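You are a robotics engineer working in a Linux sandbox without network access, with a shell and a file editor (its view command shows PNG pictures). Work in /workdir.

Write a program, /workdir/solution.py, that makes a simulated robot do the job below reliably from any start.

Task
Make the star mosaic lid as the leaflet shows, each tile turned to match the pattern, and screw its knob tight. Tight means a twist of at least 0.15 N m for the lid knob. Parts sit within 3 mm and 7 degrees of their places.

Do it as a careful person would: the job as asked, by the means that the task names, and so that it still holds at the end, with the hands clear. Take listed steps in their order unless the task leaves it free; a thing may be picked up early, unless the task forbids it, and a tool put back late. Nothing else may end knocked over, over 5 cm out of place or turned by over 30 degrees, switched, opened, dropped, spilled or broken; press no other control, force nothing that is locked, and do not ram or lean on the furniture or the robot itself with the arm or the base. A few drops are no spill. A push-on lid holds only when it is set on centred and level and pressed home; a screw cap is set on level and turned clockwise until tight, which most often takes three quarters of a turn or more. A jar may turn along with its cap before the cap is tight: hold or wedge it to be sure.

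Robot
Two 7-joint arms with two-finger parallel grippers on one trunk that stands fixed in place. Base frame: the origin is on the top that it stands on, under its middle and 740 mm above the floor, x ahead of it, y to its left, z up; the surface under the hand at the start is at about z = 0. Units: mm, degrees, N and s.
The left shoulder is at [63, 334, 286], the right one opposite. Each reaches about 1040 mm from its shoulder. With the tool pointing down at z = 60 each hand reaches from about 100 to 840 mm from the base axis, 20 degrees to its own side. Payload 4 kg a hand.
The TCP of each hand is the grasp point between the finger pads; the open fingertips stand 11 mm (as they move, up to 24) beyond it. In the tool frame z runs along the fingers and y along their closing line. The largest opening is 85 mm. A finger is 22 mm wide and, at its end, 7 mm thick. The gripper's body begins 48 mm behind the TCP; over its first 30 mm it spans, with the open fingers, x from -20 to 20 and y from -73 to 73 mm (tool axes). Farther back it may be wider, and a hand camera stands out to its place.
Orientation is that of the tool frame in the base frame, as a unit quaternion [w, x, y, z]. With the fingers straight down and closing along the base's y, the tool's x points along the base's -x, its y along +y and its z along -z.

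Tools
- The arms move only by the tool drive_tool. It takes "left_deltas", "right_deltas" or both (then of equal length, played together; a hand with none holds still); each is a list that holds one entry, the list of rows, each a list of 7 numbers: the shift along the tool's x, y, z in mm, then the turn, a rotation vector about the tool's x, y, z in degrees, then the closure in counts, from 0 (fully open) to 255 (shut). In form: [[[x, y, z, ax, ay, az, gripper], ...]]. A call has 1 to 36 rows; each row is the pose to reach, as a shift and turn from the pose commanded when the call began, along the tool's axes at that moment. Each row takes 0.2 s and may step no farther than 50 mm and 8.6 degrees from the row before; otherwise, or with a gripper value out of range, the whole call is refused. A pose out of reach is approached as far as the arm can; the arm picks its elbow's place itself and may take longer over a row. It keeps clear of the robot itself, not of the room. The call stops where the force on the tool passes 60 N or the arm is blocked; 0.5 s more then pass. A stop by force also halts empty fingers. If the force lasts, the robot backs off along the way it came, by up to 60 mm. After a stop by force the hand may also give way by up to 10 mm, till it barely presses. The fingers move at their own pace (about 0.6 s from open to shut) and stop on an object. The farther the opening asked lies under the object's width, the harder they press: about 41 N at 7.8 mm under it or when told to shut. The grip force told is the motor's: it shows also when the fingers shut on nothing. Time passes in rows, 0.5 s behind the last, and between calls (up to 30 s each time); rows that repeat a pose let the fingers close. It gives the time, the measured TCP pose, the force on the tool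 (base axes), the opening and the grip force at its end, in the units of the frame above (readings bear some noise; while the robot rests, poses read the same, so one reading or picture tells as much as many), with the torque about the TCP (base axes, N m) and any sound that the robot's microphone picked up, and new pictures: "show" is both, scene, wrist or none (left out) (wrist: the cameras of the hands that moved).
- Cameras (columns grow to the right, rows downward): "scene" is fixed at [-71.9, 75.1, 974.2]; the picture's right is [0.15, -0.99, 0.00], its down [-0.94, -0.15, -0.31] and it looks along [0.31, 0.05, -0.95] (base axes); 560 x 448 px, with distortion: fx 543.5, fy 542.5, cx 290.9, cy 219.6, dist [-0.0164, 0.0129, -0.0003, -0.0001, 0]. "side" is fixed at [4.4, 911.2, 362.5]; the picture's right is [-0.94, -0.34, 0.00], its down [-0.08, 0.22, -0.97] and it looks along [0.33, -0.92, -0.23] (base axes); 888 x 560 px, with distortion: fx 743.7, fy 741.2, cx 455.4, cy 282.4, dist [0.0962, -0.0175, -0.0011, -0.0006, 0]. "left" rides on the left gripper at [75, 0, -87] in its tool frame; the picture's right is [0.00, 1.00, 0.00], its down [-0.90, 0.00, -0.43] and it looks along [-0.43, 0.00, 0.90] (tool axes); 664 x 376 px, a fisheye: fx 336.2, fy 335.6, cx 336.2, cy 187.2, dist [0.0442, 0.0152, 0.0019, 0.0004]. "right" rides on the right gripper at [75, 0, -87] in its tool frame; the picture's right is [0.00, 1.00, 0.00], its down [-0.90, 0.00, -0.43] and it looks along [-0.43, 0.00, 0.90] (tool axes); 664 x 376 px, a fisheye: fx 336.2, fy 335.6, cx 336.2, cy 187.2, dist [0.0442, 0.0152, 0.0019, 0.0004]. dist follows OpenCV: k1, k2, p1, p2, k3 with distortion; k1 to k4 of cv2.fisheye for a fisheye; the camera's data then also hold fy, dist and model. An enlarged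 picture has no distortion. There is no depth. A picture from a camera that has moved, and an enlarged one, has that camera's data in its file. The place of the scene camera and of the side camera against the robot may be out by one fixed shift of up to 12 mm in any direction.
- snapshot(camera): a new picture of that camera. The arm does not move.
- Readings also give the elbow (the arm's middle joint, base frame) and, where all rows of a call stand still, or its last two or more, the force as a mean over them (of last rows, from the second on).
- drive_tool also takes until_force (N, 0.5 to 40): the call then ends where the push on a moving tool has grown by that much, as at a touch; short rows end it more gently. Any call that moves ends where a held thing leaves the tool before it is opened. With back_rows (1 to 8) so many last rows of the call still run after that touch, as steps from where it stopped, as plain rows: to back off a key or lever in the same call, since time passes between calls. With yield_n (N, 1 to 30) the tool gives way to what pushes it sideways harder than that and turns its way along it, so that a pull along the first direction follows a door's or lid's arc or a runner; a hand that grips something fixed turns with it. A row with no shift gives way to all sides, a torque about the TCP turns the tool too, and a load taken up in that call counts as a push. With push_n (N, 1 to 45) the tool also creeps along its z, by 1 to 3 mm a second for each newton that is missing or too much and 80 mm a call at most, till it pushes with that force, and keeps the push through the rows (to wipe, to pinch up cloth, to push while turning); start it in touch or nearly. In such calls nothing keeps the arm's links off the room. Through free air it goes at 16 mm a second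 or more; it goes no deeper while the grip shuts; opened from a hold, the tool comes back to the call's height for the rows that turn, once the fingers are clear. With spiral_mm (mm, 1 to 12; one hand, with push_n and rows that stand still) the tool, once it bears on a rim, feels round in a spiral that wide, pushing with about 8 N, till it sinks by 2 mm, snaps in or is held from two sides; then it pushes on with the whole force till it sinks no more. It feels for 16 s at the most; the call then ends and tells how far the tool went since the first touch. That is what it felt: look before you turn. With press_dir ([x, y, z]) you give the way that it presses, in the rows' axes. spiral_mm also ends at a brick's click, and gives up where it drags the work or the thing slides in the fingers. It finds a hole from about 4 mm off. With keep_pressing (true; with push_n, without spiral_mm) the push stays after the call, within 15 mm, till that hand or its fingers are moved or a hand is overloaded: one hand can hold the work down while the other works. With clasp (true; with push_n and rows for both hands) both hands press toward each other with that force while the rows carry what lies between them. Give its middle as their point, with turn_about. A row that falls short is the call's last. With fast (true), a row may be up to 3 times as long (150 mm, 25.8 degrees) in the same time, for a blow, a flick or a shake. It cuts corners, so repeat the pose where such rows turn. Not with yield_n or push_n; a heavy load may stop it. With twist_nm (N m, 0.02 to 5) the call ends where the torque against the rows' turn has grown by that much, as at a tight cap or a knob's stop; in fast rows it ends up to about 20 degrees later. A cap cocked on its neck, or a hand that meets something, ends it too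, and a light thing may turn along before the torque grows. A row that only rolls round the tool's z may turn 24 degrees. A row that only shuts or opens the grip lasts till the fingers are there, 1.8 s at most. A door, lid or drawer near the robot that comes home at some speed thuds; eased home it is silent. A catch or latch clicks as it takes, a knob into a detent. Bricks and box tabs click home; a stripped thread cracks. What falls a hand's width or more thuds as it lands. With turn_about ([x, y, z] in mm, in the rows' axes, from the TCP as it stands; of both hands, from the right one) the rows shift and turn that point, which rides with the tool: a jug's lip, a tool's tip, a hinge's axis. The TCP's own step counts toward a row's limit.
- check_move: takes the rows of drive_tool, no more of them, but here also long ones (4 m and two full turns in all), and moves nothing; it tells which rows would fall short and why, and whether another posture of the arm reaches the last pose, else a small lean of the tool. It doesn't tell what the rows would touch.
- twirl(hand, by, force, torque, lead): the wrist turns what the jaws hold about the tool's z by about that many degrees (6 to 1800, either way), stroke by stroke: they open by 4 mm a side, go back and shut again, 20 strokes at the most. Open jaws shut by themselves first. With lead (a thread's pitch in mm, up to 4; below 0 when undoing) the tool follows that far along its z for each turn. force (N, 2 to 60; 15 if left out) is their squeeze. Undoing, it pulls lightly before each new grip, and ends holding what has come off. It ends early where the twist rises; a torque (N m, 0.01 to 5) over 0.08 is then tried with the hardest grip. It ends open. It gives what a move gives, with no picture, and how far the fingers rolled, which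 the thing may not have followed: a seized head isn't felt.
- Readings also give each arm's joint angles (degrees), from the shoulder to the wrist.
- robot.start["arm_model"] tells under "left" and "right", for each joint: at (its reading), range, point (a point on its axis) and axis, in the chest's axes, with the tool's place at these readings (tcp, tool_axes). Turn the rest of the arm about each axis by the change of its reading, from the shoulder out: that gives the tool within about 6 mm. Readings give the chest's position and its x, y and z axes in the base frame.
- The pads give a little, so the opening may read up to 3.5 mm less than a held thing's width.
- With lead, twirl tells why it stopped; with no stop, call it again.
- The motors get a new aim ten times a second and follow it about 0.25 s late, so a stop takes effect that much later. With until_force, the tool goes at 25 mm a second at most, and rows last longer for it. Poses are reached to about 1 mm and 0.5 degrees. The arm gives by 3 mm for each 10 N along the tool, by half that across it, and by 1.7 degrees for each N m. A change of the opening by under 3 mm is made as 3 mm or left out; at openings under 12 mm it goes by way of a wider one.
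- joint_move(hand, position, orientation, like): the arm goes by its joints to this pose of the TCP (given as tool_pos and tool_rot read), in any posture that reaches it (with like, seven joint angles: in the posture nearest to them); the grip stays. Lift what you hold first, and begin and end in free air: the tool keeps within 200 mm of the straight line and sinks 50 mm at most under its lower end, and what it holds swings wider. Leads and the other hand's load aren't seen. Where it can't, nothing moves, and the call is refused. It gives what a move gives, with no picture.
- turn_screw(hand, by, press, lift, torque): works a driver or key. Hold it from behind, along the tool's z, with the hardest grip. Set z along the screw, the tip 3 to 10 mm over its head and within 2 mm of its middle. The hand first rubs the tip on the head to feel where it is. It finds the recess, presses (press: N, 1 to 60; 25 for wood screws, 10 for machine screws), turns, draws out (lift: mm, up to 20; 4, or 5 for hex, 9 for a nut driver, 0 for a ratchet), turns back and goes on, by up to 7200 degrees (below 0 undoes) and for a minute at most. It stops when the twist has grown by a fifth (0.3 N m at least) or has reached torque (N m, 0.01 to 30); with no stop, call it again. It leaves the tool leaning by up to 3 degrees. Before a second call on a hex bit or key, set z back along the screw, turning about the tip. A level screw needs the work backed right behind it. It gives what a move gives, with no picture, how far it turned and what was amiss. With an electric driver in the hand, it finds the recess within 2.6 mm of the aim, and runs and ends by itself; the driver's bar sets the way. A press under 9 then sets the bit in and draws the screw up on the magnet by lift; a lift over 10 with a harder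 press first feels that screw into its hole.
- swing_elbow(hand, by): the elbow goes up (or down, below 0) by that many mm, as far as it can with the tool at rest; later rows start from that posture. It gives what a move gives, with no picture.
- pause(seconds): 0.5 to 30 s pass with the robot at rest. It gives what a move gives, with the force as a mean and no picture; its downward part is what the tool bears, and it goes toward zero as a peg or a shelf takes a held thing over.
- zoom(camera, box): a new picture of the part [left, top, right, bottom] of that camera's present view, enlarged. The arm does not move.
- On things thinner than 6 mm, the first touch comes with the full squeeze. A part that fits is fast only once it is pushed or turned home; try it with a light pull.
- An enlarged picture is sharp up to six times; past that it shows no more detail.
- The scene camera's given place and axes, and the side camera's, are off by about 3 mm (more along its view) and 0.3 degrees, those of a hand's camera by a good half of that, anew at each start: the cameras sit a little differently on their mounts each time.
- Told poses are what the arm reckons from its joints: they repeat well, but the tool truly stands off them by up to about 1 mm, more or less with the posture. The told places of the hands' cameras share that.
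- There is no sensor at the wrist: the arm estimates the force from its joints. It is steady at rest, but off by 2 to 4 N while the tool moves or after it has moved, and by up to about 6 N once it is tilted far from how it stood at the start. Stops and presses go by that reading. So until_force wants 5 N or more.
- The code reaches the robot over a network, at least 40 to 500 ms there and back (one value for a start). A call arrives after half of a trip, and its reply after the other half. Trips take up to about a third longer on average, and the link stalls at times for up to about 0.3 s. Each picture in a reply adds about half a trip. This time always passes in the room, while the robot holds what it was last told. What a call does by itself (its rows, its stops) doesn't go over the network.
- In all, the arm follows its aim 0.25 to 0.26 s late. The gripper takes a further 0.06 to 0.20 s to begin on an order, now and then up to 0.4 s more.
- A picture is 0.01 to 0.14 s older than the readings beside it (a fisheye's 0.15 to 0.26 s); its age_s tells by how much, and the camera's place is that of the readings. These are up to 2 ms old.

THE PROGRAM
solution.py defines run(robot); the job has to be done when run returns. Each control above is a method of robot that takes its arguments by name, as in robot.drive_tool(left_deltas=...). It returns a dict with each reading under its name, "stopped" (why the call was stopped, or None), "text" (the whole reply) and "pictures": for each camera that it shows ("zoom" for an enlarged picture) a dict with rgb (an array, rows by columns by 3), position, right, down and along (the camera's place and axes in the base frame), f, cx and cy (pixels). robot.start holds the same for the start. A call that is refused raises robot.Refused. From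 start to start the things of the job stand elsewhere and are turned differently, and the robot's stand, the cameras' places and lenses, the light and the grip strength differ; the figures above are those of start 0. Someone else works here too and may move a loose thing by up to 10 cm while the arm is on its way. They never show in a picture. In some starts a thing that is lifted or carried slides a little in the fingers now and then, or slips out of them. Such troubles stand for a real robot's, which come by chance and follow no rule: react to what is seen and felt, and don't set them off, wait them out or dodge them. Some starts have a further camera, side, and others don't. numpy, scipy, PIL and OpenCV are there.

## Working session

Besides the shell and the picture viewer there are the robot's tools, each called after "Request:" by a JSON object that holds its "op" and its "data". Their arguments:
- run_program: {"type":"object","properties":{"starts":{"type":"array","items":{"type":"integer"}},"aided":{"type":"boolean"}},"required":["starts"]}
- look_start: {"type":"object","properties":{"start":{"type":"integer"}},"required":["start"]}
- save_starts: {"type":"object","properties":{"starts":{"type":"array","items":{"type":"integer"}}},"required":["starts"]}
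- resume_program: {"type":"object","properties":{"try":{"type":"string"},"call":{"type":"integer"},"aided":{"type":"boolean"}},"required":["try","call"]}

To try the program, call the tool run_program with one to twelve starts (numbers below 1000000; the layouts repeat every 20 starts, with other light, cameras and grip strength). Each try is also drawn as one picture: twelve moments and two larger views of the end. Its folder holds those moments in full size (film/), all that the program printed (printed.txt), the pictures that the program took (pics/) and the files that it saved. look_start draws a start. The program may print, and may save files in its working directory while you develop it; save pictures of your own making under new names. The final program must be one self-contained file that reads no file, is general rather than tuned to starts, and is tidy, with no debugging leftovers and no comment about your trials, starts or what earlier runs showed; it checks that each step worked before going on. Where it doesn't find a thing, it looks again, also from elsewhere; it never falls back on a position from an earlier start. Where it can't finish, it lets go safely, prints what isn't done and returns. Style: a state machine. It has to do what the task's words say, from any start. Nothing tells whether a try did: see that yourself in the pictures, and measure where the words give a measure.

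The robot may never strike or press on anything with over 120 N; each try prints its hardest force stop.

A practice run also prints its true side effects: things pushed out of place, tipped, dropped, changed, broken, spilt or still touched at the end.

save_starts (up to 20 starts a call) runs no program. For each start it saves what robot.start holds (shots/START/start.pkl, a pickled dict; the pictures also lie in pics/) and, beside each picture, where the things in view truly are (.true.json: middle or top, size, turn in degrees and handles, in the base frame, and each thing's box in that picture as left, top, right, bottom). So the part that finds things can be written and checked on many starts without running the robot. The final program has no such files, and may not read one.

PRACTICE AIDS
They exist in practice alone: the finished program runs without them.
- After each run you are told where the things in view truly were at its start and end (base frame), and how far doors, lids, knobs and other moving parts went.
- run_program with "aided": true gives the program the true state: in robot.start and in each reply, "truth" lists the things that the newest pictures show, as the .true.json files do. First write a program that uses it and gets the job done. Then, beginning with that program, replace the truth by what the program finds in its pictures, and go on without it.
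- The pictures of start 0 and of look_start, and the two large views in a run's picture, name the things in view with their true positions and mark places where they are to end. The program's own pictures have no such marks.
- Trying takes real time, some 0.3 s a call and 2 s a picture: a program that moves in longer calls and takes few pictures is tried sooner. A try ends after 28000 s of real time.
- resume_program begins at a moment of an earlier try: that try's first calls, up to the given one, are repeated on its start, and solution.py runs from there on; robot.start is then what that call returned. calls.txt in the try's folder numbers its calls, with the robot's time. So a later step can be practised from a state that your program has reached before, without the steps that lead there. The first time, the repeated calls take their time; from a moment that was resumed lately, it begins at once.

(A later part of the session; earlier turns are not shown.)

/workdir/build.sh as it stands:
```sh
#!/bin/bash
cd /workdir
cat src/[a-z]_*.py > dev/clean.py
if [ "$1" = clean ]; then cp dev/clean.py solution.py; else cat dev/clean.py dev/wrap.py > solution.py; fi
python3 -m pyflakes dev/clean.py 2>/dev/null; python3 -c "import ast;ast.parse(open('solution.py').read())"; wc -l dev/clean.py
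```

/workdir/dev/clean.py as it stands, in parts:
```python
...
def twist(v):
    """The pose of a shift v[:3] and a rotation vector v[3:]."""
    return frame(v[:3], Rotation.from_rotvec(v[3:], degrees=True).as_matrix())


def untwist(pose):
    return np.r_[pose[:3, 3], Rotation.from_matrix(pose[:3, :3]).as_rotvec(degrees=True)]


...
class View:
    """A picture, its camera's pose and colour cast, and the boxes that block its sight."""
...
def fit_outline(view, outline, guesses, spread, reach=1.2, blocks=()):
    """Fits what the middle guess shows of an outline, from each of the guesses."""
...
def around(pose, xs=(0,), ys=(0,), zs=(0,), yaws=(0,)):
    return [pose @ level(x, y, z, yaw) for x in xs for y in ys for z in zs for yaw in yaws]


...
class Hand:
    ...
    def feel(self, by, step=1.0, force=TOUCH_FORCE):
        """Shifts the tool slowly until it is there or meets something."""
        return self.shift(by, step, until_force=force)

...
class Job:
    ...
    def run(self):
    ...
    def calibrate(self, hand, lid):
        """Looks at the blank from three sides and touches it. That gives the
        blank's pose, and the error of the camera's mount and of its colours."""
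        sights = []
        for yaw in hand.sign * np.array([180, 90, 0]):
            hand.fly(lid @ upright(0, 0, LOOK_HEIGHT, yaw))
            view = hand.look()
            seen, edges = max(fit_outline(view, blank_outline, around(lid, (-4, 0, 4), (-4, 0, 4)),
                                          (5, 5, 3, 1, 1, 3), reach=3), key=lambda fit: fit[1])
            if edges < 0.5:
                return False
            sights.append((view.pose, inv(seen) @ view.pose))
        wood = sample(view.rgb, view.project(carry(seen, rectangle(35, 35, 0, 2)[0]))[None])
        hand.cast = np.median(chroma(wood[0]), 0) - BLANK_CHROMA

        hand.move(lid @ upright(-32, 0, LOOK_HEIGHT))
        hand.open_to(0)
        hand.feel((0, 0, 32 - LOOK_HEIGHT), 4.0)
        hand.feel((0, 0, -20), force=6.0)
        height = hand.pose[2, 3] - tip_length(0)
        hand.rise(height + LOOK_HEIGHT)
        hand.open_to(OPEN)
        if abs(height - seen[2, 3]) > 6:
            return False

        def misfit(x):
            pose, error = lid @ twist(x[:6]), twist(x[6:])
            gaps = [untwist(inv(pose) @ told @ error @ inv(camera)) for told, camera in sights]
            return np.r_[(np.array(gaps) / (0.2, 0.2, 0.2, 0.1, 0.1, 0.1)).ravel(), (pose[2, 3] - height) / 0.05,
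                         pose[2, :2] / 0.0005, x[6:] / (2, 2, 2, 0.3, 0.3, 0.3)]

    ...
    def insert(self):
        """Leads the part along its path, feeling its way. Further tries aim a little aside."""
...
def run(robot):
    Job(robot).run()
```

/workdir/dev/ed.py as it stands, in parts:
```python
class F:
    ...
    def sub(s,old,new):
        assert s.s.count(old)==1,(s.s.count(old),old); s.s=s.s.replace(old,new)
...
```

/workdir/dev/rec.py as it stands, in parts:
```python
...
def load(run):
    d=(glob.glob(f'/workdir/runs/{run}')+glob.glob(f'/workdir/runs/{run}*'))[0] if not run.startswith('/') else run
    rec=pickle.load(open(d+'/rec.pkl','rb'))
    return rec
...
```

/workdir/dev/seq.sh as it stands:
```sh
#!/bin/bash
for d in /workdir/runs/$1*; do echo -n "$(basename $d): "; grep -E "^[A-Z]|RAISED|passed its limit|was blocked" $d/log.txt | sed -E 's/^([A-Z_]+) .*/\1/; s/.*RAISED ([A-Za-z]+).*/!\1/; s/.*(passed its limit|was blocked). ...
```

```bash
cd /workdir && cat > dev/cal3.py <<'E'
import sys,pickle,numpy as np,time
sys.path.insert(0,'/workdir/dev')
from clean import *
np.set_printoptions(precision=2,suppress=True,linewidth=200)
data=pickle.load(open('/workdir/dev/cal2.pkl','rb'))
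for side,n,p,cam,blocks,lid in data['042_start213'][3:]:
    v=View(p,cam,blocks=blocks); print(side,n,p['f'],p['rgb'].shape)
    for g in ((-4,0,4),(-8,-4,0,4,8)):
        fits=fit_outline(v,blank_outline,around(lid,g,g),(5,5,3,1,1,3),reach=3)
        print(np.array([f[1] for f in fits]))
        s,e=max(fits,key=lambda f:f[1]); print('  best',untwist(inv(lid)@s),e)
offs=[];wins=[]
for k,vs in data.items():
    for side,n,p,cam,blocks,lid in vs:
        fits=fit_outline(View(p,cam,blocks=blocks),blank_outline,around(lid,(-4,0,4),(-4,0,4)),(5,5,3,1,1,3),reach=3)
        s,e=max(fits,key=lambda f:f[1]); offs.append(untwist(inv(lid)@s)); wins.append(sum(f[1]>0.8 for f in fits))
offs=np.array(offs); print('off pct',np.percentile(abs(offs),[50,90,99,100],axis=0)); print('wins',np.bincount(wins))
E
python3 dev/cal3.py; grep -n "calibrated right False" -B6 runs/042_start213/log.txt | cut -c1-150 | head -12
```

```text
left 34 575.8 (664, 664, 3)
[0.28 0.3  0.3  0.37 0.99 0.37 0.29 0.32 0.32]
  best [3.45 0.37 7.88 0.04 0.16 0.1 ] 0.9922667770043893
[0.09 0.19 0.21 0.22 0.11 0.17 0.28 0.3  0.3  0.17 0.16 0.37 0.99 0.37 0.15 0.16 0.29 0.32 0.32 0.17 0.12 0.21 0.22 0.2  0.11]
  best [3.45 0.37 7.88 0.04 0.16 0.1 ] 0.9922667770043893
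left 39 575.8 (664, 664, 3)
[0.24 0.3  0.29 0.3  0.43 0.29 0.26 0.32 0.28]
  best [ 0.09 -1.23  2.62  0.7  -3.37  0.33] 0.43037375218016927
[0.07 0.13 0.16 0.16 0.17 0.16 0.24 0.3  0.29 0.24 0.19 0.3  0.43 0.29 0.28 0.16 0.26 0.32 0.28 0.25 0.07 0.13 0.17 0.16 0.14]
  best [ 0.09 -1.23  2.62  0.7  -3.37  0.33] 0.43037375218016927
right 51 575.8 (664, 664, 3)
[0.12 0.35 0.17 0.3  0.95 0.3  0.14 0.33 0.14]
  best [-0.07 -0.02 -0.07 -0.16 -0.04 -0.03] 0.9496539494351429
[0.2  0.13 0.29 0.13 0.24 0.15 0.12 0.35 0.17 0.24 0.27 0.3  0.95 0.3  0.34 0.27 0.14 0.33 0.14 0.3  0.15 0.05 0.35 0.08 0.15]
  best [-0.07 -0.02 -0.07 -0.16 -0.04 -0.03] 0.9496539494351429
off pct [[0.97 0.95 1.43 0.09 0.1  0.05]
 [2.3  2.2  3.28 0.23 0.23 0.24]
 [3.71 3.1  5.79 0.34 0.35 0.47]
 [4.23 3.92 7.88 0.7  3.37 0.63]]
wins [  1  30 185 139  65]
109-  #117 t=278.0 r JOINT -> p=[299.7, -149.8, 189.0] j=[3, 12, -39, 121, 10, 50, 132] like=[17, 32, -30, 105, 22, 48, 123] 
110-  #119 snapshot right
111-  search [] 0.69@[1, -24, 8]
112-  #120 t=290.5 r JOINT -> p=[272.9, 0.0, 175.2] j=[34, 24, -31, 107, 15, 53, -64] like=[37, 32, -30, 105, 22, 48, -69] 
113-  #121 t=291.8 r n=3 d=[0.2, 0.1, 61.2, -0.1, 0.1, -0.1, 0.0]  -> p=[272.7, -0.1, 113.0] F=[-1.2, 1.0, 1.7] w=85.1 j=[36, 30, -29, 112, 20, 43, -6
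114-  #123 zoom right
115:  calibrated right False
--
238-  #256 t=600.8 r JOINT -> p=[300.1, -149.9, 189.0] j=[2, 12, -40, 121, 10, 51, 132] like=[17, 32, -30, 105, 22, 48, 123] 
239-  #258 snapshot right
240-  search [] 0.69@[1, -24, 8]
241-  #259 t=613.3 r JOINT -> p=[273.2, 0.1, 175.5] j=[33, 24, -32, 107, 15, 53, -64] like=[37, 32, -30, 105, 22, 48, -69] 
```

```bash
cd /workdir && cat > dev/margins.py <<'E'
import glob,re,sys,numpy as np,collections
np.set_printoptions(precision=2,suppress=True,linewidth=200)
S=collections.defaultdict(list)
for d in sorted(glob.glob('/workdir/runs/0*/log.txt')):
    r=d.split('/')[-2]
    if r[:3] not in sys.argv[1:]: continue
    L=open(d).read().split('\n'); state=''; z=[]; run=collections.defaultdict(list); nb=0
    for l in L:
        if l and not l.startswith(' '): state=l.split()[0]
        m=re.match(r'  calibrated (\w+) True lid=\[(.*?)\] E=\[(.*?)\] cast=\[(.*?)\]',l)
        if m:
            z.append(np.array(m[2].split(),float)); S['cast0'].append((float(m[4].split()[0]),r)); S['cast1'].append((float(m[4].split()[1]),r))
        m=re.match(r'  search \[\] (\S+?)@',l)
        if m and nb<2: S[('scene blank','wide blank')[nb]].append((float(m[1]),r)); nb+=1
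        m=re.match(r"  search \['(.*)'\] (\S+?)@",l)
        if m and state=='SEEK': run['seek search '+m[1]].append(float(m[2]))
        m=re.match(r'  fit (.*) n=.*e=(\S+) c=(\S+)',l)
        if m and state in('SEEK','CHECK','BRING'):
            run[f'{state} e {m[1]}'].append(float(m[2]))
            if state!='BRING': run[f'{state} c {m[1]}'].append(float(m[3]))
        m=re.match(r'  lid moved.*e=(\S+)',l)
        if m: run['lid e'].append(float(m[1]))
    if len(z)==2 :
        S['z right'].append((z[0][2],r)); S['z left'].append((z[1][2],r)); S['dz'].append((z[1][2]-z[0][2],r))
    for k,v in run.items(): S[k].append((np.median(v),r))
for k in sorted(S):
    v=sorted(S[k]); a=np.array([x for x,_ in v])
    print(f'{k:28s} n={len(a)} mean {a.mean():.2f} sd {a.std():.3f} low {a[:3]} {v[0][1]} high {a[-1]:.2f}')
E
python3 dev/margins.py 019 024 032 034 041 042
```

```text
BRING e centre tile          n=69 mean 0.76 sd 0.050 low [0.61 0.64 0.66] 019_start20 high 0.85
BRING e collar               n=67 mean 0.90 sd 0.046 low [0.71 0.77 0.79] 024_start37 high 0.98
BRING e corner tile          n=69 mean 0.77 sd 0.037 low [0.65 0.69 0.7 ] 024_start31 high 0.86
BRING e frame bar            n=69 mean 0.69 sd 0.038 low [0.6  0.61 0.61] 042_start216 high 0.76
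BRING e knob                 n=67 mean 0.74 sd 0.058 low [0.65 0.65 0.65] 024_start34 high 0.87
BRING e point tile           n=69 mean 0.74 sd 0.037 low [0.65 0.68 0.68] 042_start215 high 0.82
CHECK c centre tile          n=69 mean 1.00 sd 0.009 low [0.97 0.97 0.97] 019_start23 high 1.00
CHECK c collar               n=67 mean 0.98 sd 0.023 low [0.84 0.95 0.95] 024_start31 high 1.00
CHECK c corner tile          n=69 mean 0.96 sd 0.041 low [0.71 0.87 0.88] 019_start33 high 0.99
CHECK c frame bar            n=69 mean 1.00 sd 0.004 low [0.98 0.98 0.98] 024_start31 high 1.00
CHECK c knob                 n=67 mean 0.97 sd 0.022 low [0.91 0.93 0.93] 034_start72 high 1.00
CHECK c point tile           n=69 mean 0.98 sd 0.010 low [0.94 0.95 0.96] 042_start331 high 0.99
CHECK e centre tile          n=69 mean 0.82 sd 0.031 low [0.73 0.75 0.75] 024_start31 high 0.88
CHECK e collar               n=67 mean 0.78 sd 0.065 low [0.59 0.63 0.67] 041_start211 high 0.93
CHECK e corner tile          n=69 mean 0.83 sd 0.055 low [0.45 0.78 0.79] 019_start33 high 0.91
CHECK e frame bar            n=69 mean 0.90 sd 0.044 low [0.77 0.78 0.78] 041_start206 high 0.96
CHECK e knob                 n=67 mean 0.93 sd 0.047 low [0.78 0.78 0.81] 019_start20 high 1.00
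CHECK e point tile           n=69 mean 0.82 sd 0.018 low [0.78 0.78 0.79] 042_start216 high 0.86
SEEK c centre tile           n=69 mean 1.00 sd 0.000 low [1. 1. 1.] 019_start20 high 1.00
SEEK c collar                n=67 mean 1.00 sd 0.005 low [0.97 0.99 0.99] 024_start31 high 1.00
SEEK c corner tile           n=69 mean 0.99 sd 0.007 low [0.96 0.97 0.97] 042_start311 high 1.00
SEEK c frame bar             n=69 mean 1.00 sd 0.002 low [0.99 0.99 0.99] 024_start30 high 1.00
SEEK c knob                  n=67 mean 0.94 sd 0.025 low [0.84 0.9  0.91] 024_start37 high 1.00
SEEK c point tile            n=69 mean 0.99 sd 0.008 low [0.97 0.97 0.97] 019_start39 high 1.00
SEEK e centre tile           n=69 mean 0.85 sd 0.035 low [0.74 0.77 0.78] 042_start215 high 0.92
SEEK e collar                n=67 mean 0.91 sd 0.048 low [0.75 0.8  0.82] 042_start212 high 1.00
SEEK e corner tile           n=69 mean 0.85 sd 0.020 low [0.8  0.81 0.81] 032_start65 high 0.89
SEEK e frame bar             n=69 mean 0.89 sd 0.031 low [0.75 0.85 0.85] 034_start71 high 0.94
SEEK e knob                  n=67 mean 0.98 sd 0.061 low [0.5  0.95 0.96] 024_start37 high 1.00
SEEK e point tile            n=69 mean 0.85 sd 0.019 low [0.8  0.8  0.81] 032_start60 high 0.90
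cast0                        n=147 mean 0.02 sd 0.046 low [-0.13 -0.11 -0.09] 034_start70 high 0.15
cast1                        n=147 mean -0.01 sd 0.057 low [-0.16 -0.15 -0.13] 034_start71 high 0.13
dz                           n=69 mean 0.04 sd 0.328 low [-0.7 -0.5 -0.5] 032_start79 high 1.00
lid e                        n=69 mean 0.74 sd 0.030 low [0.65 0.66 0.69] 024_start31 high 0.81
scene blank                  n=70 mean 0.76 sd 0.051 low [0.57 0.59 0.68] 041_start200 high 0.87
seek search centre tile      n=69 mean 0.98 sd 0.007 low [0.96 0.96 0.96] 024_start30 high 0.99
seek search collar           n=67 mean 0.92 sd 0.019 low [0.88 0.88 0.88] 034_start76 high 0.95
seek search corner tile      n=69 mean 0.97 sd 0.011 low [0.92 0.93 0.94] 042_start214 high 0.98
seek search frame bar        n=69 mean 0.81 sd 0.041 low [0.66 0.72 0.73] 034_start71 high 0.91
seek search knob             n=67 mean 0.95 sd 0.046 low [0.6  0.93 0.93] 024_start37 high 0.99
seek search point tile       n=69 mean 0.93 sd 0.011 low [0.91 0.91 0.91] 019_start39 high 0.95
wide blank                   n=70 mean 0.89 sd 0.031 low [0.81 0.81 0.82] 034_start70 high 0.94
z left                       n=69 mean 39.04 sd 0.234 low [38.6 38.7 38.7] 024_start30 high 40.00
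z right                      n=69 mean 39.00 sd 0.228 low [38.6 38.6 38.6] 034_start180 high 39.80
```

```bash
cd /workdir && PYTHONPATH=dev python3 - <<'E'
from ed import F
with F('src/e_job.py') as f:
    f.sub('''        sights = []
        for yaw in hand.sign''','''        sights, steps = [], (-8, -4, 0, 4, 8)
        for yaw in hand.sign''')
    f.sub('''            seen, edges = max(fit_outline(view, blank_outline, around(lid, (-4, 0, 4), (-4, 0, 4)),
                                          (5, 5, 3, 1, 1, 3), reach=3), key=lambda fit: fit[1])
            if edges < 0.5:
''','''            seen, edges = max(fit_outline(view, blank_outline, around(lid, steps, steps, (-7, 0, 7)),
                                          (5, 5, 3, 1, 1, 3), reach=3), key=lambda fit: fit[1])
            if edges < 0.6:
''')
    f.sub('''        hand.feel((0, 0, -20), force=6.0)
        height''','''        is_touched = hand.feel((0, 0, -20), force=6.0)
        height''')
    f.sub("if abs(height - seen[2, 3]) > 6:","if not is_touched or abs(height - seen[2, 3]) > 14:")
E
./build.sh; cat > dev/cal4.py <<'E'
import sys,pickle,numpy as np,time
sys.path.insert(0,'/workdir/dev')
from clean import *
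np.set_printoptions(precision=2,suppress=True,linewidth=200)
data=pickle.load(open('/workdir/dev/cal2.pkl','rb')); st=(-8,-4,0,4,8); rng=np.random.default_rng(0)
def fit(p,cam,blocks,lid):
    fits=fit_outline(View(p,cam,blocks=blocks),blank_outline,around(lid,st,st,(-7,0,7)),(5,5,3,1,1,3),reach=3)
    return max(fits,key=lambda f:f[1])+(sum(f[1]>0.8 for f in fits),)
t=time.time()
for side,n,p,cam,blocks,lid in data['042_start213']:
    s,e,w=fit(p,cam,blocks,lid); print(side,n,untwist(inv(lid)@s),round(e,2),w)
print((time.time()-t)/6,'s a view')
res=[]
for k,vs in list(data.items())[::2]:
    for side,n,p,cam,blocks,lid in vs[::2]:
        s0,e0,_=fit(p,cam,blocks,lid)
        off=rng.uniform(-1,1,6)*(8,8,11,0.8,0.8,2)
        s,e,w=fit(p,cam,blocks,s0@twist(off)); res.append((e,e0,norm(untwist(inv(s0)@s)[:3]),w))
res=np.array(res); print(len(res),'min e',res[:,0].min(),res[:,1].min(),'max move',res[:,2].max(),'wins',np.bincount(res[:,3].astype(int))[:4])
E
python3 dev/cal4.py
```

```text
1629 dev/clean.py
right 12 [ 2.31  0.12  2.77 -0.17 -0.   -0.04] 0.95 3
right 17 [-0.09  2.42  2.66 -0.04 -0.09 -0.04] 0.94 3
right 22 [-2.34 -0.21  2.57  0.01  0.01  0.03] 0.97 3
left 34 [3.45 0.37 7.88 0.04 0.16 0.1 ] 0.99 3
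left 39 [-0.61 -1.75  7.68  0.17  0.05  0.25] 0.97 3
right 51 [-0.07 -0.02 -0.08 -0.16 -0.04 -0.03] 0.95 4
0.4629356861114502 s a view
105 min e 0.8925420305892534 0.8866755549631574 max move 0.024014568784712666 wins [ 0  5 23 26]
```

Request:
{"op": "run_program", "data": {"starts": [213,400,401,402,403,404,405,406,407,408,409,410]}}

```text
start 213: the program ran to its end; ended at 1098 s after 531 calls; force stops 0; side effects: none; picture: runs/043_start213/film.png
truly, at the start (base frame, mm): frame bar middle [217.0, 230.0, 44.0], turned -90.0 degrees; frame bar middle [275.0, 230.0, 44.0], turned -90.0 degrees; frame bar middle [333.0, 230.0, 44.0], turned -90.0 degrees; frame bar middle [391.0, 230.0, 44.0], turned -90.0 degrees; centre tile middle [282.0, -168.0, 34.0], turned -90.0 degrees; point tile middle [212.0, -100.0, 34.0], turned 0.0 degrees; point tile middle [212.0, -236.0, 34.0], turned -90.0 degrees; point tile middle [282.0, -236.0, 34.0], turned -180.0 degrees; point tile middle [352.0, -168.0, 34.0], turned -90.0 degrees; corner tile middle [212.0, -168.0, 34.0], turned 90.0 degrees; corner tile middle [282.0, -100.0, 34.0], turned 0.0 degrees; corner tile middle [352.0, -100.0, 34.0], turned -90.0 degrees; corner tile middle [352.0, -236.0, 34.0], turned 0.0 degrees; wooden collar middle [407.0, 60.0, 32.0], turned -90.0 degrees; lid knob middle [407.0, -10.0, 36.0], turned -90.0 degrees; mosaic lid leaflet middle [584.0, 93.0, 133.0], turned -91.0 degrees
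truly, at the end (base frame, mm): frame bar middle [220.0, 18.0, 47.0], turned -90.0 degrees; frame bar middle [280.0, -27.0, 47.0], turned 0.0 degrees; frame bar middle [265.0, 78.0, 47.0], turned 0.0 degrees; frame bar middle [325.0, 33.0, 47.0], turned -90.0 degrees; centre tile middle [272.0, 25.0, 46.0], turned -89.0 degrees; point tile middle [242.0, 25.0, 46.0], turned 90.0 degrees; point tile middle [273.0, 56.0, 46.0], turned 0.0 degrees; point tile middle [273.0, -5.0, 46.0], turned -180.0 degrees; point tile middle [303.0, 25.0, 46.0], turned -90.0 degrees; corner tile middle [303.0, 56.0, 46.0], turned 0.0 degrees; corner tile middle [243.0, 56.0, 46.0], turned 90.0 degrees; corner tile middle [303.0, -5.0, 46.0], turned -90.0 degrees; corner tile middle [243.0, -5.0, 46.0], turned -180.0 degrees; wooden collar middle [272.0, 26.0, 58.0], turned -90.0 degrees; lid knob middle [272.0, 25.0, 72.0], turned -103.0 degrees; white tray middle [177.0, -785.0, 15.0], turned -90.0 degrees
calls 531 real 1140 {}

start 400: the program ran to its end; ended at 1338 s after 598 calls; force stops 0; side effects: none; picture: runs/043_start400/film.png
truly, at the start (base frame, mm): frame bar middle [217.0, 330.0, 44.0], turned -90.0 degrees; frame bar middle [275.0, 330.0, 44.0], turned -90.0 degrees; frame bar middle [333.0, 330.0, 44.0], turned -90.0 degrees; frame bar middle [391.0, 330.0, 44.0], turned -90.0 degrees; centre tile middle [282.0, -68.0, 34.0], turned -90.0 degrees; point tile middle [212.0, 0.0, 34.0], turned 0.0 degrees; point tile middle [212.0, -136.0, 34.0], turned -90.0 degrees; point tile middle [282.0, -136.0, 34.0], turned 180.0 degrees; point tile middle [352.0, -68.0, 34.0], turned -90.0 degrees; corner tile middle [212.0, -68.0,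 34.0], turned 90.0 degrees; corner tile middle [282.0, 0.0, 34.0], turned 0.0 degrees; corner tile middle [352.0, 0.0, 34.0], turned -90.0 degrees; corner tile middle [352.0, -136.0, 34.0], turned 0.0 degrees; wooden collar middle [407.0, 160.0, 32.0], turned -90.0 degrees; lid knob middle [407.0, 90.0, 36.0], turned -90.0 degrees; mosaic lid leaflet middle [583.0, 215.0, 133.0], turned -89.0 degrees
truly, at the end (base frame, mm): frame bar middle [220.0, 117.0, 47.0], turned -89.0 degrees; frame bar middle [325.0, 133.0, 47.0], turned -89.0 degrees; frame bar middle [280.0, 72.0, 47.0], turned -179.0 degrees; frame bar middle [265.0, 177.0, 47.0], turned 1.0 degrees; centre tile middle [272.0, 125.0, 46.0], turned -90.0 degrees; point tile middle [272.0, 155.0, 46.0], turned 1.0 degrees; point tile middle [242.0, 125.0, 46.0], turned 90.0 degrees; point tile middle [272.0, 95.0, 46.0], turned -180.0 degrees; point tile middle [302.0, 125.0, 46.0], turned -89.0 degrees; corner tile middle [242.0, 95.0, 46.0], turned -179.0 degrees; corner tile middle [302.0, 156.0, 46.0], turned 1.0 degrees; corner tile middle [242.0, 155.0, 46.0], turned 91.0 degrees; corner tile middle [303.0, 95.0, 46.0], turned -89.0 degrees; wooden collar middle [272.0, 126.0, 58.0], turned -89.0 degrees; lid knob middle [272.0, 125.0, 72.0], turned -105.0 degrees; white tray middle [177.0, -685.0, 15.0], turned -90.0 degrees
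calls 598 real 1278 {}

start 401: the program ran to its end; ended at 1401 s after 626 calls; force stops 0; side effects: none; picture: runs/043_start401/film.png
truly, at the start (base frame, mm): frame bar middle [217.0, 230.0, 44.0], turned -90.0 degrees; frame bar middle [275.0, 230.0, 44.0], turned -90.0 degrees; frame bar middle [333.0, 230.0, 44.0], turned -90.0 degrees; frame bar middle [391.0, 230.0, 44.0], turned -90.0 degrees; centre tile middle [282.0, -168.0, 34.0], turned -90.0 degrees; point tile middle [212.0, -100.0, 34.0], turned 0.0 degrees; point tile middle [212.0, -236.0, 34.0], turned -90.0 degrees; point tile middle [282.0, -236.0, 34.0], turned 180.0 degrees; point tile middle [352.0, -168.0, 34.0], turned -90.0 degrees; corner tile middle [212.0, -168.0, 34.0], turned 90.0 degrees; corner tile middle [282.0, -100.0, 34.0], turned 0.0 degrees; corner tile middle [352.0, -100.0, 34.0], turned -90.0 degrees; corner tile middle [352.0, -236.0, 34.0], turned 0.0 degrees; wooden collar middle [407.0, 60.0, 32.0], turned -90.0 degrees; lid knob middle [407.0, -10.0, 36.0], turned -90.0 degrees; mosaic lid leaflet middle [593.0, 66.0, 133.0], turned -92.0 degrees
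truly, at the end (base frame, mm): frame bar middle [219.0, 18.0, 47.0], turned -89.0 degrees; frame bar middle [325.0, 33.0, 47.0], turned -89.0 degrees; frame bar middle [265.0, 78.0, 47.0], turned -179.0 degrees; frame bar middle [280.0, -27.0, 47.0], turned -180.0 degrees; centre tile middle [271.0, 25.0, 46.0], turned -89.0 degrees; point tile middle [241.0, 26.0, 46.0], turned 91.0 degrees; point tile middle [273.0, 56.0, 46.0], turned 1.0 degrees; point tile middle [273.0, -5.0, 46.0], turned -180.0 degrees; point tile middle [303.0, 26.0, 46.0], turned -90.0 degrees; corner tile middle [243.0, -5.0, 46.0], turned -180.0 degrees; corner tile middle [303.0, 56.0, 46.0], turned 1.0 degrees; corner tile middle [303.0, -4.0, 46.0], turned -90.0 degrees; corner tile middle [243.0, 56.0, 46.0], turned 91.0 degrees; wooden collar middle [272.0, 26.0, 58.0], turned -91.0 degrees; lid knob middle [272.0, 25.0, 72.0], turned -105.0 degrees; white tray middle [177.0, -785.0, 15.0], turned -90.0 degrees
calls 625 real 1505 {}

start 402: the program ran to its end; ended at 1244 s after 624 calls; force stops 0; side effects: none; picture: runs/043_start402/film.png
truly, at the start (base frame, mm): frame bar middle [217.0, 180.0, 44.0], turned -90.0 degrees; frame bar middle [275.0, 180.0, 44.0], turned -90.0 degrees; frame bar middle [333.0, 180.0, 44.0], turned -90.0 degrees; frame bar middle [391.0, 180.0, 44.0], turned -90.0 degrees; centre tile middle [282.0, -218.0, 34.0], turned -90.0 degrees; point tile middle [212.0, -150.0, 34.0], turned 0.0 degrees; point tile middle [212.0, -286.0, 34.0], turned -90.0 degrees; point tile middle [282.0, -286.0, 34.0], turned -180.0 degrees; point tile middle [352.0, -218.0, 34.0], turned -90.0 degrees; corner tile middle [212.0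, -218.0, 34.0], turned 90.0 degrees; corner tile middle [282.0, -150.0, 34.0], turned 0.0 degrees; corner tile middle [352.0, -150.0, 34.0], turned -90.0 degrees; corner tile middle [352.0, -286.0, 34.0], turned 0.0 degrees; wooden collar middle [407.0, 10.0, 32.0], turned -90.0 degrees; lid knob middle [407.0, -60.0, 36.0], turned -90.0 degrees; mosaic lid leaflet middle [594.0, -11.0, 133.0], turned -88.0 degrees
truly, at the end (base frame, mm): frame bar middle [220.0, -32.0, 47.0], turned -90.0 degrees; frame bar middle [325.0, -18.0, 47.0], turned -90.0 degrees; frame bar middle [280.0, -78.0, 47.0], turned 0.0 degrees; frame bar middle [265.0, 28.0, 47.0], turned 0.0 degrees; centre tile middle [272.0, -25.0, 46.0], turned -90.0 degrees; point tile middle [272.0, 5.0, 46.0], turned 0.0 degrees; point tile middle [242.0, -25.0, 46.0], turned 90.0 degrees; point tile middle [272.0, -55.0, 46.0], turned 180.0 degrees; point tile middle [303.0, -26.0, 46.0], turned -90.0 degrees; corner tile middle [242.0, 5.0, 46.0], turned 90.0 degrees; corner tile middle [302.0, 5.0, 46.0], turned 0.0 degrees; corner tile middle [242.0, -55.0, 46.0], turned 180.0 degrees; corner tile middle [302.0, -56.0, 46.0], turned -90.0 degrees; wooden collar middle [272.0, -25.0, 58.0], turned -93.0 degrees; lid knob middle [272.0, -25.0, 72.0], turned -103.0 degrees
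calls 624 real 1345 {}

start 403: the program ran to its end; ended at 1369 s after 625 calls; force stops 0; side effects: none; picture: runs/043_start403/film.png
truly, at the start (base frame, mm): frame bar middle [217.0, 230.0, 44.0], turned -90.0 degrees; frame bar middle [275.0, 230.0, 44.0], turned -90.0 degrees; frame bar middle [333.0, 230.0, 44.0], turned -90.0 degrees; frame bar middle [391.0, 230.0, 44.0], turned -90.0 degrees; centre tile middle [282.0, -168.0, 34.0], turned -90.0 degrees; point tile middle [212.0, -100.0, 34.0], turned 0.0 degrees; point tile middle [212.0, -236.0, 34.0], turned -90.0 degrees; point tile middle [282.0, -236.0, 34.0], turned -180.0 degrees; point tile middle [352.0, -168.0, 34.0], turned -90.0 degrees; corner tile middle [212.0, -168.0, 34.0], turned 90.0 degrees; corner tile middle [282.0, -100.0, 34.0], turned 0.0 degrees; corner tile middle [352.0, -100.0, 34.0], turned -90.0 degrees; corner tile middle [352.0, -236.0, 34.0], turned 0.0 degrees; wooden collar middle [407.0, 60.0, 32.0], turned -90.0 degrees; lid knob middle [407.0, -10.0, 36.0], turned -90.0 degrees; mosaic lid leaflet middle [592.0, 4.0, 133.0], turned -90.0 degrees
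truly, at the end (base frame, mm): frame bar middle [220.0, 18.0, 47.0], turned -90.0 degrees; frame bar middle [265.0, 78.0, 47.0], turned 0.0 degrees; frame bar middle [325.0, 32.0, 47.0], turned -90.0 degrees; frame bar middle [280.0, -27.0, 47.0], turned 0.0 degrees; centre tile middle [273.0, 25.0, 46.0], turned -90.0 degrees; point tile middle [273.0, -5.0, 46.0], turned -180.0 degrees; point tile middle [243.0, 26.0, 46.0], turned 90.0 degrees; point tile middle [303.0, 25.0, 46.0], turned -90.0 degrees; point tile middle [273.0, 56.0, 46.0], turned 0.0 degrees; corner tile middle [243.0, 56.0, 46.0], turned 90.0 degrees; corner tile middle [303.0, 55.0, 46.0], turned 0.0 degrees; corner tile middle [303.0, -5.0, 46.0], turned -90.0 degrees; corner tile middle [243.0, -5.0, 46.0], turned -179.0 degrees; wooden collar middle [273.0, 26.0, 58.0], turned -92.0 degrees; lid knob middle [272.0, 25.0, 72.0], turned -110.0 degrees; white tray middle [177.0, -785.0, 15.0], turned -90.0 degrees
calls 625 real 1505 {}

start 404: the program ran to its end; ended at 1086 s after 523 calls; force stops 0; side effects: none; picture: runs/043_start404/film.png
truly, at the start (base frame, mm): frame bar middle [267.0, 230.0, 44.0], turned -90.0 degrees; frame bar middle [325.0, 230.0, 44.0], turned -90.0 degrees; frame bar middle [383.0, 230.0, 44.0], turned -90.0 degrees; frame bar middle [441.0, 230.0, 44.0], turned -90.0 degrees; centre tile middle [332.0, -168.0, 34.0], turned -90.0 degrees; point tile middle [262.0, -100.0, 34.0], turned 0.0 degrees; point tile middle [262.0, -236.0, 34.0], turned -90.0 degrees; point tile middle [332.0, -236.0, 34.0], turned 180.0 degrees; point tile middle [402.0, -168.0, 34.0], turned -90.0 degrees; corner tile middle [262.0, -168.0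, 34.0], turned 90.0 degrees; corner tile middle [332.0, -100.0, 34.0], turned 0.0 degrees; corner tile middle [402.0, -100.0, 34.0], turned -90.0 degrees; corner tile middle [402.0, -236.0, 34.0], turned 0.0 degrees; wooden collar middle [457.0, 60.0, 32.0], turned -90.0 degrees; lid knob middle [457.0, -10.0, 36.0], turned -90.0 degrees; mosaic lid leaflet middle [644.0, 31.0, 133.0], turned -89.0 degrees
truly, at the end (base frame, mm): frame bar middle [270.0, 17.0, 47.0], turned -89.0 degrees; frame bar middle [375.0, 33.0, 47.0], turned -89.0 degrees; frame bar middle [330.0, -27.0, 47.0], turned 1.0 degrees; frame bar middle [314.0, 78.0, 47.0], turned 1.0 degrees; centre tile middle [322.0, 25.0, 46.0], turned -90.0 degrees; point tile middle [323.0, -5.0, 46.0], turned -179.0 degrees; point tile middle [322.0, 55.0, 46.0], turned 0.0 degrees; point tile middle [353.0, 26.0, 46.0], turned -89.0 degrees; point tile middle [292.0, 25.0, 46.0], turned 90.0 degrees; corner tile middle [293.0, -5.0, 46.0], turned -179.0 degrees; corner tile middle [352.0, 56.0, 46.0], turned 0.0 degrees; corner tile middle [292.0, 55.0, 46.0], turned 90.0 degrees; corner tile middle [353.0, -4.0, 46.0], turned -89.0 degrees; wooden collar middle [322.0, 26.0, 58.0], turned -90.0 degrees; lid knob middle [322.0, 25.0, 72.0], turned -109.0 degrees; white tray middle [227.0, -785.0, 15.0], turned -90.0 degrees
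calls 523 real 1128 {}

start 405: the program ran to its end; ended at 1047 s after 527 calls; force stops 0; side effects: none; picture: runs/043_start405/film.png
truly, at the start (base frame, mm): frame bar middle [267.0, 230.0, 44.0], turned -90.0 degrees; frame bar middle [325.0, 230.0, 44.0], turned -90.0 degrees; frame bar middle [383.0, 230.0, 44.0], turned -90.0 degrees; frame bar middle [441.0, 230.0, 44.0], turned -90.0 degrees; centre tile middle [332.0, -168.0, 34.0], turned -90.0 degrees; point tile middle [262.0, -100.0, 34.0], turned 0.0 degrees; point tile middle [262.0, -236.0, 34.0], turned -90.0 degrees; point tile middle [332.0, -236.0, 34.0], turned -180.0 degrees; point tile middle [402.0, -168.0, 34.0], turned -90.0 degrees; corner tile middle [262.0, -168.0, 34.0], turned 90.0 degrees; corner tile middle [332.0, -100.0, 34.0], turned 0.0 degrees; corner tile middle [402.0, -100.0, 34.0], turned -90.0 degrees; corner tile middle [402.0, -236.0, 34.0], turned 0.0 degrees; wooden collar middle [457.0, 60.0, 32.0], turned -90.0 degrees; lid knob middle [457.0, -10.0, 36.0], turned -90.0 degrees; mosaic lid leaflet middle [646.0, 27.0, 133.0], turned -90.0 degrees
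truly, at the end (base frame, mm): frame bar middle [270.0, 18.0, 47.0], turned -89.0 degrees; frame bar middle [315.0, 78.0, 47.0], turned -179.0 degrees; frame bar middle [330.0, -27.0, 47.0], turned 1.0 degrees; frame bar middle [375.0, 33.0, 47.0], turned -89.0 degrees; centre tile middle [322.0, 25.0, 46.0], turned -90.0 degrees; point tile middle [323.0, -5.0, 46.0], turned -180.0 degrees; point tile middle [322.0, 55.0, 46.0], turned 0.0 degrees; point tile middle [353.0, 26.0, 46.0], turned -89.0 degrees; point tile middle [292.0, 25.0, 46.0], turned 90.0 degrees; corner tile middle [353.0, -4.0, 46.0], turned -89.0 degrees; corner tile middle [352.0, 56.0, 46.0], turned 0.0 degrees; corner tile middle [292.0, 55.0, 46.0], turned 90.0 degrees; corner tile middle [292.0, -5.0, 46.0], turned -180.0 degrees; wooden collar middle [322.0, 26.0, 58.0], turned -91.0 degrees; lid knob middle [322.0, 25.0, 72.0], turned -109.0 degrees; white tray middle [227.0, -785.0, 15.0], turned -90.0 degrees
calls 527 real 1083 {}

start 406: the program ran to its end; ended at 1066 s after 527 calls; force stops 0; side effects: none; picture: runs/043_start406/film.png
truly, at the start (base frame, mm): frame bar middle [217.0, 230.0, 44.0], turned -90.0 degrees; frame bar middle [275.0, 230.0, 44.0], turned -90.0 degrees; frame bar middle [333.0, 230.0, 44.0], turned -90.0 degrees; frame bar middle [391.0, 230.0, 44.0], turned -90.0 degrees; centre tile middle [282.0, -168.0, 34.0], turned -90.0 degrees; point tile middle [212.0, -100.0, 34.0], turned 0.0 degrees; point tile middle [212.0, -236.0, 34.0], turned -90.0 degrees; point tile middle [282.0, -236.0, 34.0], turned -180.0 degrees; point tile middle [352.0, -168.0, 34.0], turned -90.0 degrees; corner tile middle [212.0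, -168.0, 34.0], turned 90.0 degrees; corner tile middle [282.0, -100.0, 34.0], turned 0.0 degrees; corner tile middle [352.0, -100.0, 34.0], turned -90.0 degrees; corner tile middle [352.0, -236.0, 34.0], turned 0.0 degrees; wooden collar middle [407.0, 60.0, 32.0], turned -90.0 degrees; lid knob middle [407.0, -10.0, 36.0], turned -90.0 degrees; mosaic lid leaflet middle [598.0, -5.0, 133.0], turned -90.0 degrees
truly, at the end (base frame, mm): frame bar middle [220.0, 17.0, 47.0], turned 91.0 degrees; frame bar middle [280.0, -27.0, 47.0], turned 1.0 degrees; frame bar middle [265.0, 78.0, 47.0], turned -179.0 degrees; frame bar middle [325.0, 33.0, 47.0], turned -89.0 degrees; centre tile middle [272.0, 25.0, 46.0], turned -90.0 degrees; point tile middle [242.0, 25.0, 46.0], turned 91.0 degrees; point tile middle [273.0, -5.0, 46.0], turned -179.0 degrees; point tile middle [272.0, 56.0, 46.0], turned 1.0 degrees; point tile middle [303.0, 25.0, 46.0], turned -89.0 degrees; corner tile middle [242.0, 55.0, 46.0], turned 91.0 degrees; corner tile middle [302.0, 55.0, 46.0], turned 1.0 degrees; corner tile middle [303.0, -5.0, 46.0], turned -89.0 degrees; corner tile middle [243.0, -6.0, 46.0], turned -179.0 degrees; wooden collar middle [272.0, 25.0, 58.0], turned -91.0 degrees; lid knob middle [272.0, 25.0, 72.0], turned -108.0 degrees; white tray middle [177.0, -785.0, 15.0], turned -90.0 degrees
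calls 527 real 1122 {}

start 407: the program ran to its end; ended at 1184 s after 592 calls; force stops 0; side effects: none; picture: runs/043_start407/film.png
truly, at the start (base frame, mm): frame bar middle [217.0, 230.0, 44.0], turned -90.0 degrees; frame bar middle [275.0, 230.0, 44.0], turned -90.0 degrees; frame bar middle [333.0, 230.0, 44.0], turned -90.0 degrees; frame bar middle [391.0, 230.0, 44.0], turned -90.0 degrees; centre tile middle [282.0, -168.0, 34.0], turned -90.0 degrees; point tile middle [212.0, -100.0, 34.0], turned 0.0 degrees; point tile middle [212.0, -236.0, 34.0], turned -90.0 degrees; point tile middle [282.0, -236.0, 34.0], turned -180.0 degrees; point tile middle [352.0, -168.0, 34.0], turned -90.0 degrees; corner tile middle [212.0, -168.0, 34.0], turned 90.0 degrees; corner tile middle [282.0, -100.0, 34.0], turned 0.0 degrees; corner tile middle [352.0, -100.0, 34.0], turned -90.0 degrees; corner tile middle [352.0, -236.0, 34.0], turned 0.0 degrees; wooden collar middle [407.0, 60.0, 32.0], turned -90.0 degrees; lid knob middle [407.0, -10.0, 36.0], turned -90.0 degrees; mosaic lid leaflet middle [583.0, 25.0, 133.0], turned -89.0 degrees
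truly, at the end (base frame, mm): frame bar middle [220.0, 18.0, 47.0], turned -90.0 degrees; frame bar middle [265.0, 77.0, 47.0], turned 0.0 degrees; frame bar middle [280.0, -28.0, 47.0], turned 1.0 degrees; frame bar middle [325.0, 32.0, 47.0], turned -90.0 degrees; centre tile middle [272.0, 25.0, 46.0], turned -90.0 degrees; point tile middle [242.0, 25.0, 46.0], turned 90.0 degrees; point tile middle [273.0, -6.0, 46.0], turned -180.0 degrees; point tile middle [272.0, 55.0, 46.0], turned 0.0 degrees; point tile middle [303.0, 25.0, 46.0], turned -90.0 degrees; corner tile middle [243.0, -6.0, 46.0], turned -180.0 degrees; corner tile middle [302.0, 56.0, 46.0], turned 0.0 degrees; corner tile middle [303.0, -5.0, 46.0], turned -90.0 degrees; corner tile middle [242.0, 55.0, 46.0], turned 90.0 degrees; wooden collar middle [272.0, 25.0, 58.0], turned -91.0 degrees; lid knob middle [272.0, 25.0, 72.0], turned -105.0 degrees; white tray middle [177.0, -785.0, 15.0], turned -90.0 degrees
calls 592 real 1313 {}

start 408: the program ran to its end; ended at 1165 s after 572 calls; force stops 0; side effects: none; picture: runs/043_start408/film.png
truly, at the start (base frame, mm): frame bar middle [217.0, 230.0, 44.0], turned -90.0 degrees; frame bar middle [275.0, 230.0, 44.0], turned -90.0 degrees; frame bar middle [333.0, 230.0, 44.0], turned -90.0 degrees; frame bar middle [391.0, 230.0, 44.0], turned -90.0 degrees; centre tile middle [282.0, -168.0, 34.0], turned -90.0 degrees; point tile middle [212.0, -100.0, 34.0], turned 0.0 degrees; point tile middle [212.0, -236.0, 34.0], turned -90.0 degrees; point tile middle [282.0, -236.0, 34.0], turned -180.0 degrees; point tile middle [352.0, -168.0, 34.0], turned -90.0 degrees; corner tile middle [212.0, -168.0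, 34.0], turned 90.0 degrees; corner tile middle [282.0, -100.0, 34.0], turned 0.0 degrees; corner tile middle [352.0, -100.0, 34.0], turned -90.0 degrees; corner tile middle [352.0, -236.0, 34.0], turned 0.0 degrees; wooden collar middle [407.0, 60.0, 32.0], turned -90.0 degrees; lid knob middle [407.0, -10.0, 36.0], turned -90.0 degrees; mosaic lid leaflet middle [591.0, 14.0, 133.0], turned -92.0 degrees
truly, at the end (base frame, mm): frame bar middle [219.0, 17.0, 47.0], turned 91.0 degrees; frame bar middle [325.0, 33.0, 47.0], turned -89.0 degrees; frame bar middle [280.0, -28.0, 47.0], turned -179.0 degrees; frame bar middle [264.0, 78.0, 47.0], turned 1.0 degrees; centre tile middle [272.0, 25.0, 46.0], turned -90.0 degrees; point tile middle [272.0, -6.0, 46.0], turned -179.0 degrees; point tile middle [242.0, 25.0, 46.0], turned 91.0 degrees; point tile middle [303.0, 25.0, 46.0], turned -89.0 degrees; point tile middle [272.0, 55.0, 46.0], turned 1.0 degrees; corner tile middle [241.0, 55.0, 46.0], turned 91.0 degrees; corner tile middle [302.0, 55.0, 46.0], turned 1.0 degrees; corner tile middle [303.0, -5.0, 46.0], turned -89.0 degrees; corner tile middle [242.0, -6.0, 46.0], turned -179.0 degrees; wooden collar middle [272.0, 25.0, 58.0], turned -90.0 degrees; lid knob middle [272.0, 25.0, 72.0], turned -105.0 degrees; white tray middle [177.0, -785.0, 15.0], turned -90.0 degrees
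calls 571 real 1294 {}

start 409: the program ran to its end; ended at 1090 s after 561 calls; force stops 0; side effects: none; picture: runs/043_start409/film.png
truly, at the start (base frame, mm): frame bar middle [217.0, 180.0, 44.0], turned -90.0 degrees; frame bar middle [275.0, 180.0, 44.0], turned -90.0 degrees; frame bar middle [333.0, 180.0, 44.0], turned -90.0 degrees; frame bar middle [391.0, 180.0, 44.0], turned -90.0 degrees; centre tile middle [282.0, -218.0, 34.0], turned -90.0 degrees; point tile middle [212.0, -150.0, 34.0], turned 0.0 degrees; point tile middle [212.0, -286.0, 34.0], turned -90.0 degrees; point tile middle [282.0, -286.0, 34.0], turned -180.0 degrees; point tile middle [352.0, -218.0, 34.0], turned -90.0 degrees; corner tile middle [212.0, -218.0, 34.0], turned 90.0 degrees; corner tile middle [282.0, -150.0, 34.0], turned 0.0 degrees; corner tile middle [352.0, -150.0, 34.0], turned -90.0 degrees; corner tile middle [352.0, -286.0, 34.0], turned 0.0 degrees; wooden collar middle [407.0, 10.0, 32.0], turned -90.0 degrees; lid knob middle [407.0, -60.0, 36.0], turned -90.0 degrees; mosaic lid leaflet middle [585.0, -39.0, 133.0], turned -91.0 degrees
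truly, at the end (base frame, mm): frame bar middle [220.0, -33.0, 47.0], turned -89.0 degrees; frame bar middle [265.0, 28.0, 47.0], turned 1.0 degrees; frame bar middle [280.0, -77.0, 47.0], turned 1.0 degrees; frame bar middle [325.0, -17.0, 47.0], turned -89.0 degrees; centre tile middle [272.0, -25.0, 46.0], turned -90.0 degrees; point tile middle [242.0, -25.0, 46.0], turned 90.0 degrees; point tile middle [273.0, -55.0, 46.0], turned -179.0 degrees; point tile middle [272.0, 6.0, 46.0], turned 1.0 degrees; point tile middle [303.0, -24.0, 46.0], turned -89.0 degrees; corner tile middle [242.0, 5.0, 46.0], turned 90.0 degrees; corner tile middle [302.0, 6.0, 46.0], turned 1.0 degrees; corner tile middle [243.0, -55.0, 46.0], turned -179.0 degrees; corner tile middle [303.0, -54.0, 46.0], turned -89.0 degrees; wooden collar middle [273.0, -25.0, 58.0], turned -90.0 degrees; lid knob middle [272.0, -25.0, 72.0], turned -105.0 degrees
calls 561 real 1099 {}

start 410: the program ran to its end; ended at 1058 s after 519 calls; force stops 0; side effects: none; picture: runs/043_start410/film.png
truly, at the start (base frame, mm): frame bar middle [217.0, 280.0, 44.0], turned -90.0 degrees; frame bar middle [275.0, 280.0, 44.0], turned -90.0 degrees; frame bar middle [333.0, 280.0, 44.0], turned -90.0 degrees; frame bar middle [391.0, 280.0, 44.0], turned -90.0 degrees; centre tile middle [282.0, -118.0, 34.0], turned -90.0 degrees; point tile middle [212.0, -50.0, 34.0], turned 0.0 degrees; point tile middle [212.0, -186.0, 34.0], turned -90.0 degrees; point tile middle [282.0, -186.0, 34.0], turned -180.0 degrees; point tile middle [352.0, -118.0, 34.0], turned -90.0 degrees; corner tile middle [212.0, -118.0, 34.0], turned 90.0 degrees; corner tile middle [282.0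, -50.0, 34.0], turned 0.0 degrees; corner tile middle [352.0, -50.0, 34.0], turned -90.0 degrees; corner tile middle [352.0, -186.0, 34.0], turned 0.0 degrees; wooden collar middle [407.0, 110.0, 32.0], turned -90.0 degrees; lid knob middle [407.0, 40.0, 36.0], turned -90.0 degrees; mosaic lid leaflet middle [600.0, 132.0, 133.0], turned -90.0 degrees
truly, at the end (base frame, mm): frame bar middle [220.0, 68.0, 47.0], turned -90.0 degrees; frame bar middle [279.0, 22.0, 47.0], turned 0.0 degrees; frame bar middle [265.0, 128.0, 47.0], turned 0.0 degrees; frame bar middle [325.0, 82.0, 47.0], turned -90.0 degrees; centre tile middle [273.0, 75.0, 46.0], turned -90.0 degrees; point tile middle [273.0, 106.0, 46.0], turned 0.0 degrees; point tile middle [243.0, 75.0, 46.0], turned 90.0 degrees; point tile middle [273.0, 44.0, 46.0], turned 180.0 degrees; point tile middle [303.0, 75.0, 46.0], turned -90.0 degrees; corner tile middle [243.0, 44.0, 46.0], turned 180.0 degrees; corner tile middle [303.0, 105.0, 46.0], turned 0.0 degrees; corner tile middle [243.0, 105.0, 46.0], turned 90.0 degrees; corner tile middle [303.0, 45.0, 46.0], turned -90.0 degrees; wooden collar middle [272.0, 74.0, 58.0], turned -90.0 degrees; lid knob middle [272.0, 75.0, 72.0], turned -104.0 degrees; white tray middle [177.0, -735.0, 15.0], turned -90.0 degrees
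calls 519 real 1135 {}
```

```bash
cd /workdir; cp -r src dev/src_v7; W=900 dev/seq.sh 043 | grep -v '^$' | sed 's/SEEK GRASP BRING INSERT SCREW TIGHTEN CHECK FINISH/K/' | cut -c1-300; echo leant:; grep -l leant runs/043*/log.txt; echo; grep -h -E "SOUND|REFUSED" runs/043*/log.txt | cut -c1-220; cat runs/043*/printed.txt | grep -v '^calls'
```

```text
043_start213: ..............K 
043_start400:  !slip LOCATE LOCATE RESCUE HAND_OVER .........SEEK GRASP BRING INSERT !Slipped RECOVER CHECK ....K 
043_start401: ....SEEK GRASP SURVEY ..........K 
043_start402: .......... !slip LOCATE ....K 
043_start403: .....SEEK GRASP SURVEY .........K 
043_start404: ..............K 
043_start405: ..............K 
043_start406: ..............K 
043_start407: ..............K 
043_start408: ..............K 
043_start409: .....SEEK GRASP SURVEY .........K 
043_start410: ..............K 
leant:

  REFUSED joint_move it found no way there; nothing moved
  REFUSED joint_move it found no way there; nothing moved
```

```bash
cd /workdir && ./build.sh clean && cmp solution.py dev/clean.py && grep -c "_Spy\|pickle\|_RESUME" solution.py; awk 'length>120' solution.py | wc -l; md5sum solution.py; tail -22 solution.py; sed -n '1,3p;120,132p' runs/043_start400/calls.txt | cut -c1-220; grep -c . runs/043_start400/calls.txt; grep -i -E "left the|slip" runs/043_start400/calls.txt | cut -c1-250
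```

```text
1629 dev/clean.py
0
0
5d619806ff227811d7bd90e3b9611c38  solution.py
        giver.note(self.robot.pause(seconds=0.5))
        bar = giver.pose @ giver.hold
        self.sightings[BAR].insert(0, level(*bar[:3, 3], yaw_of(bar)))
        self.hand = self.other
        return self.seek

    def finish(self):
        """Lets go of what is still held, clears the hands away and tells what is not done."""
        self.tries.clear()
        for hand in (self.hand, self.other):
            with suppress(Slipped, Obstructed, self.robot.Refused):
                if hand.holds:
                    self.hand = hand
                    self.set_down()
            with suppress(Slipped, Obstructed, self.robot.Refused):
                hand.park()
        if self.todo:
            print("Not done:", ", ".join(slot.name for slot in self.todo))


def run(robot):
    Job(robot).run()
1 1.6 s drive_tool
2 6.5 s joint_move
3 7.6 s drive_tool
120 299.2 s drive_tool
121 300.7 s pause
122 301.0 s snapshot
123 308.2 s drive_tool
124 314.2 s joint_move
125 315.7 s drive_tool
126 317.4 s drive_tool
127 318.4 s drive_tool
128 321.1 s drive_tool
129 322.5 s drive_tool
130 324.3 s drive_tool
131 329.1 s joint_move
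132 334.0 s drive_tool
598
```

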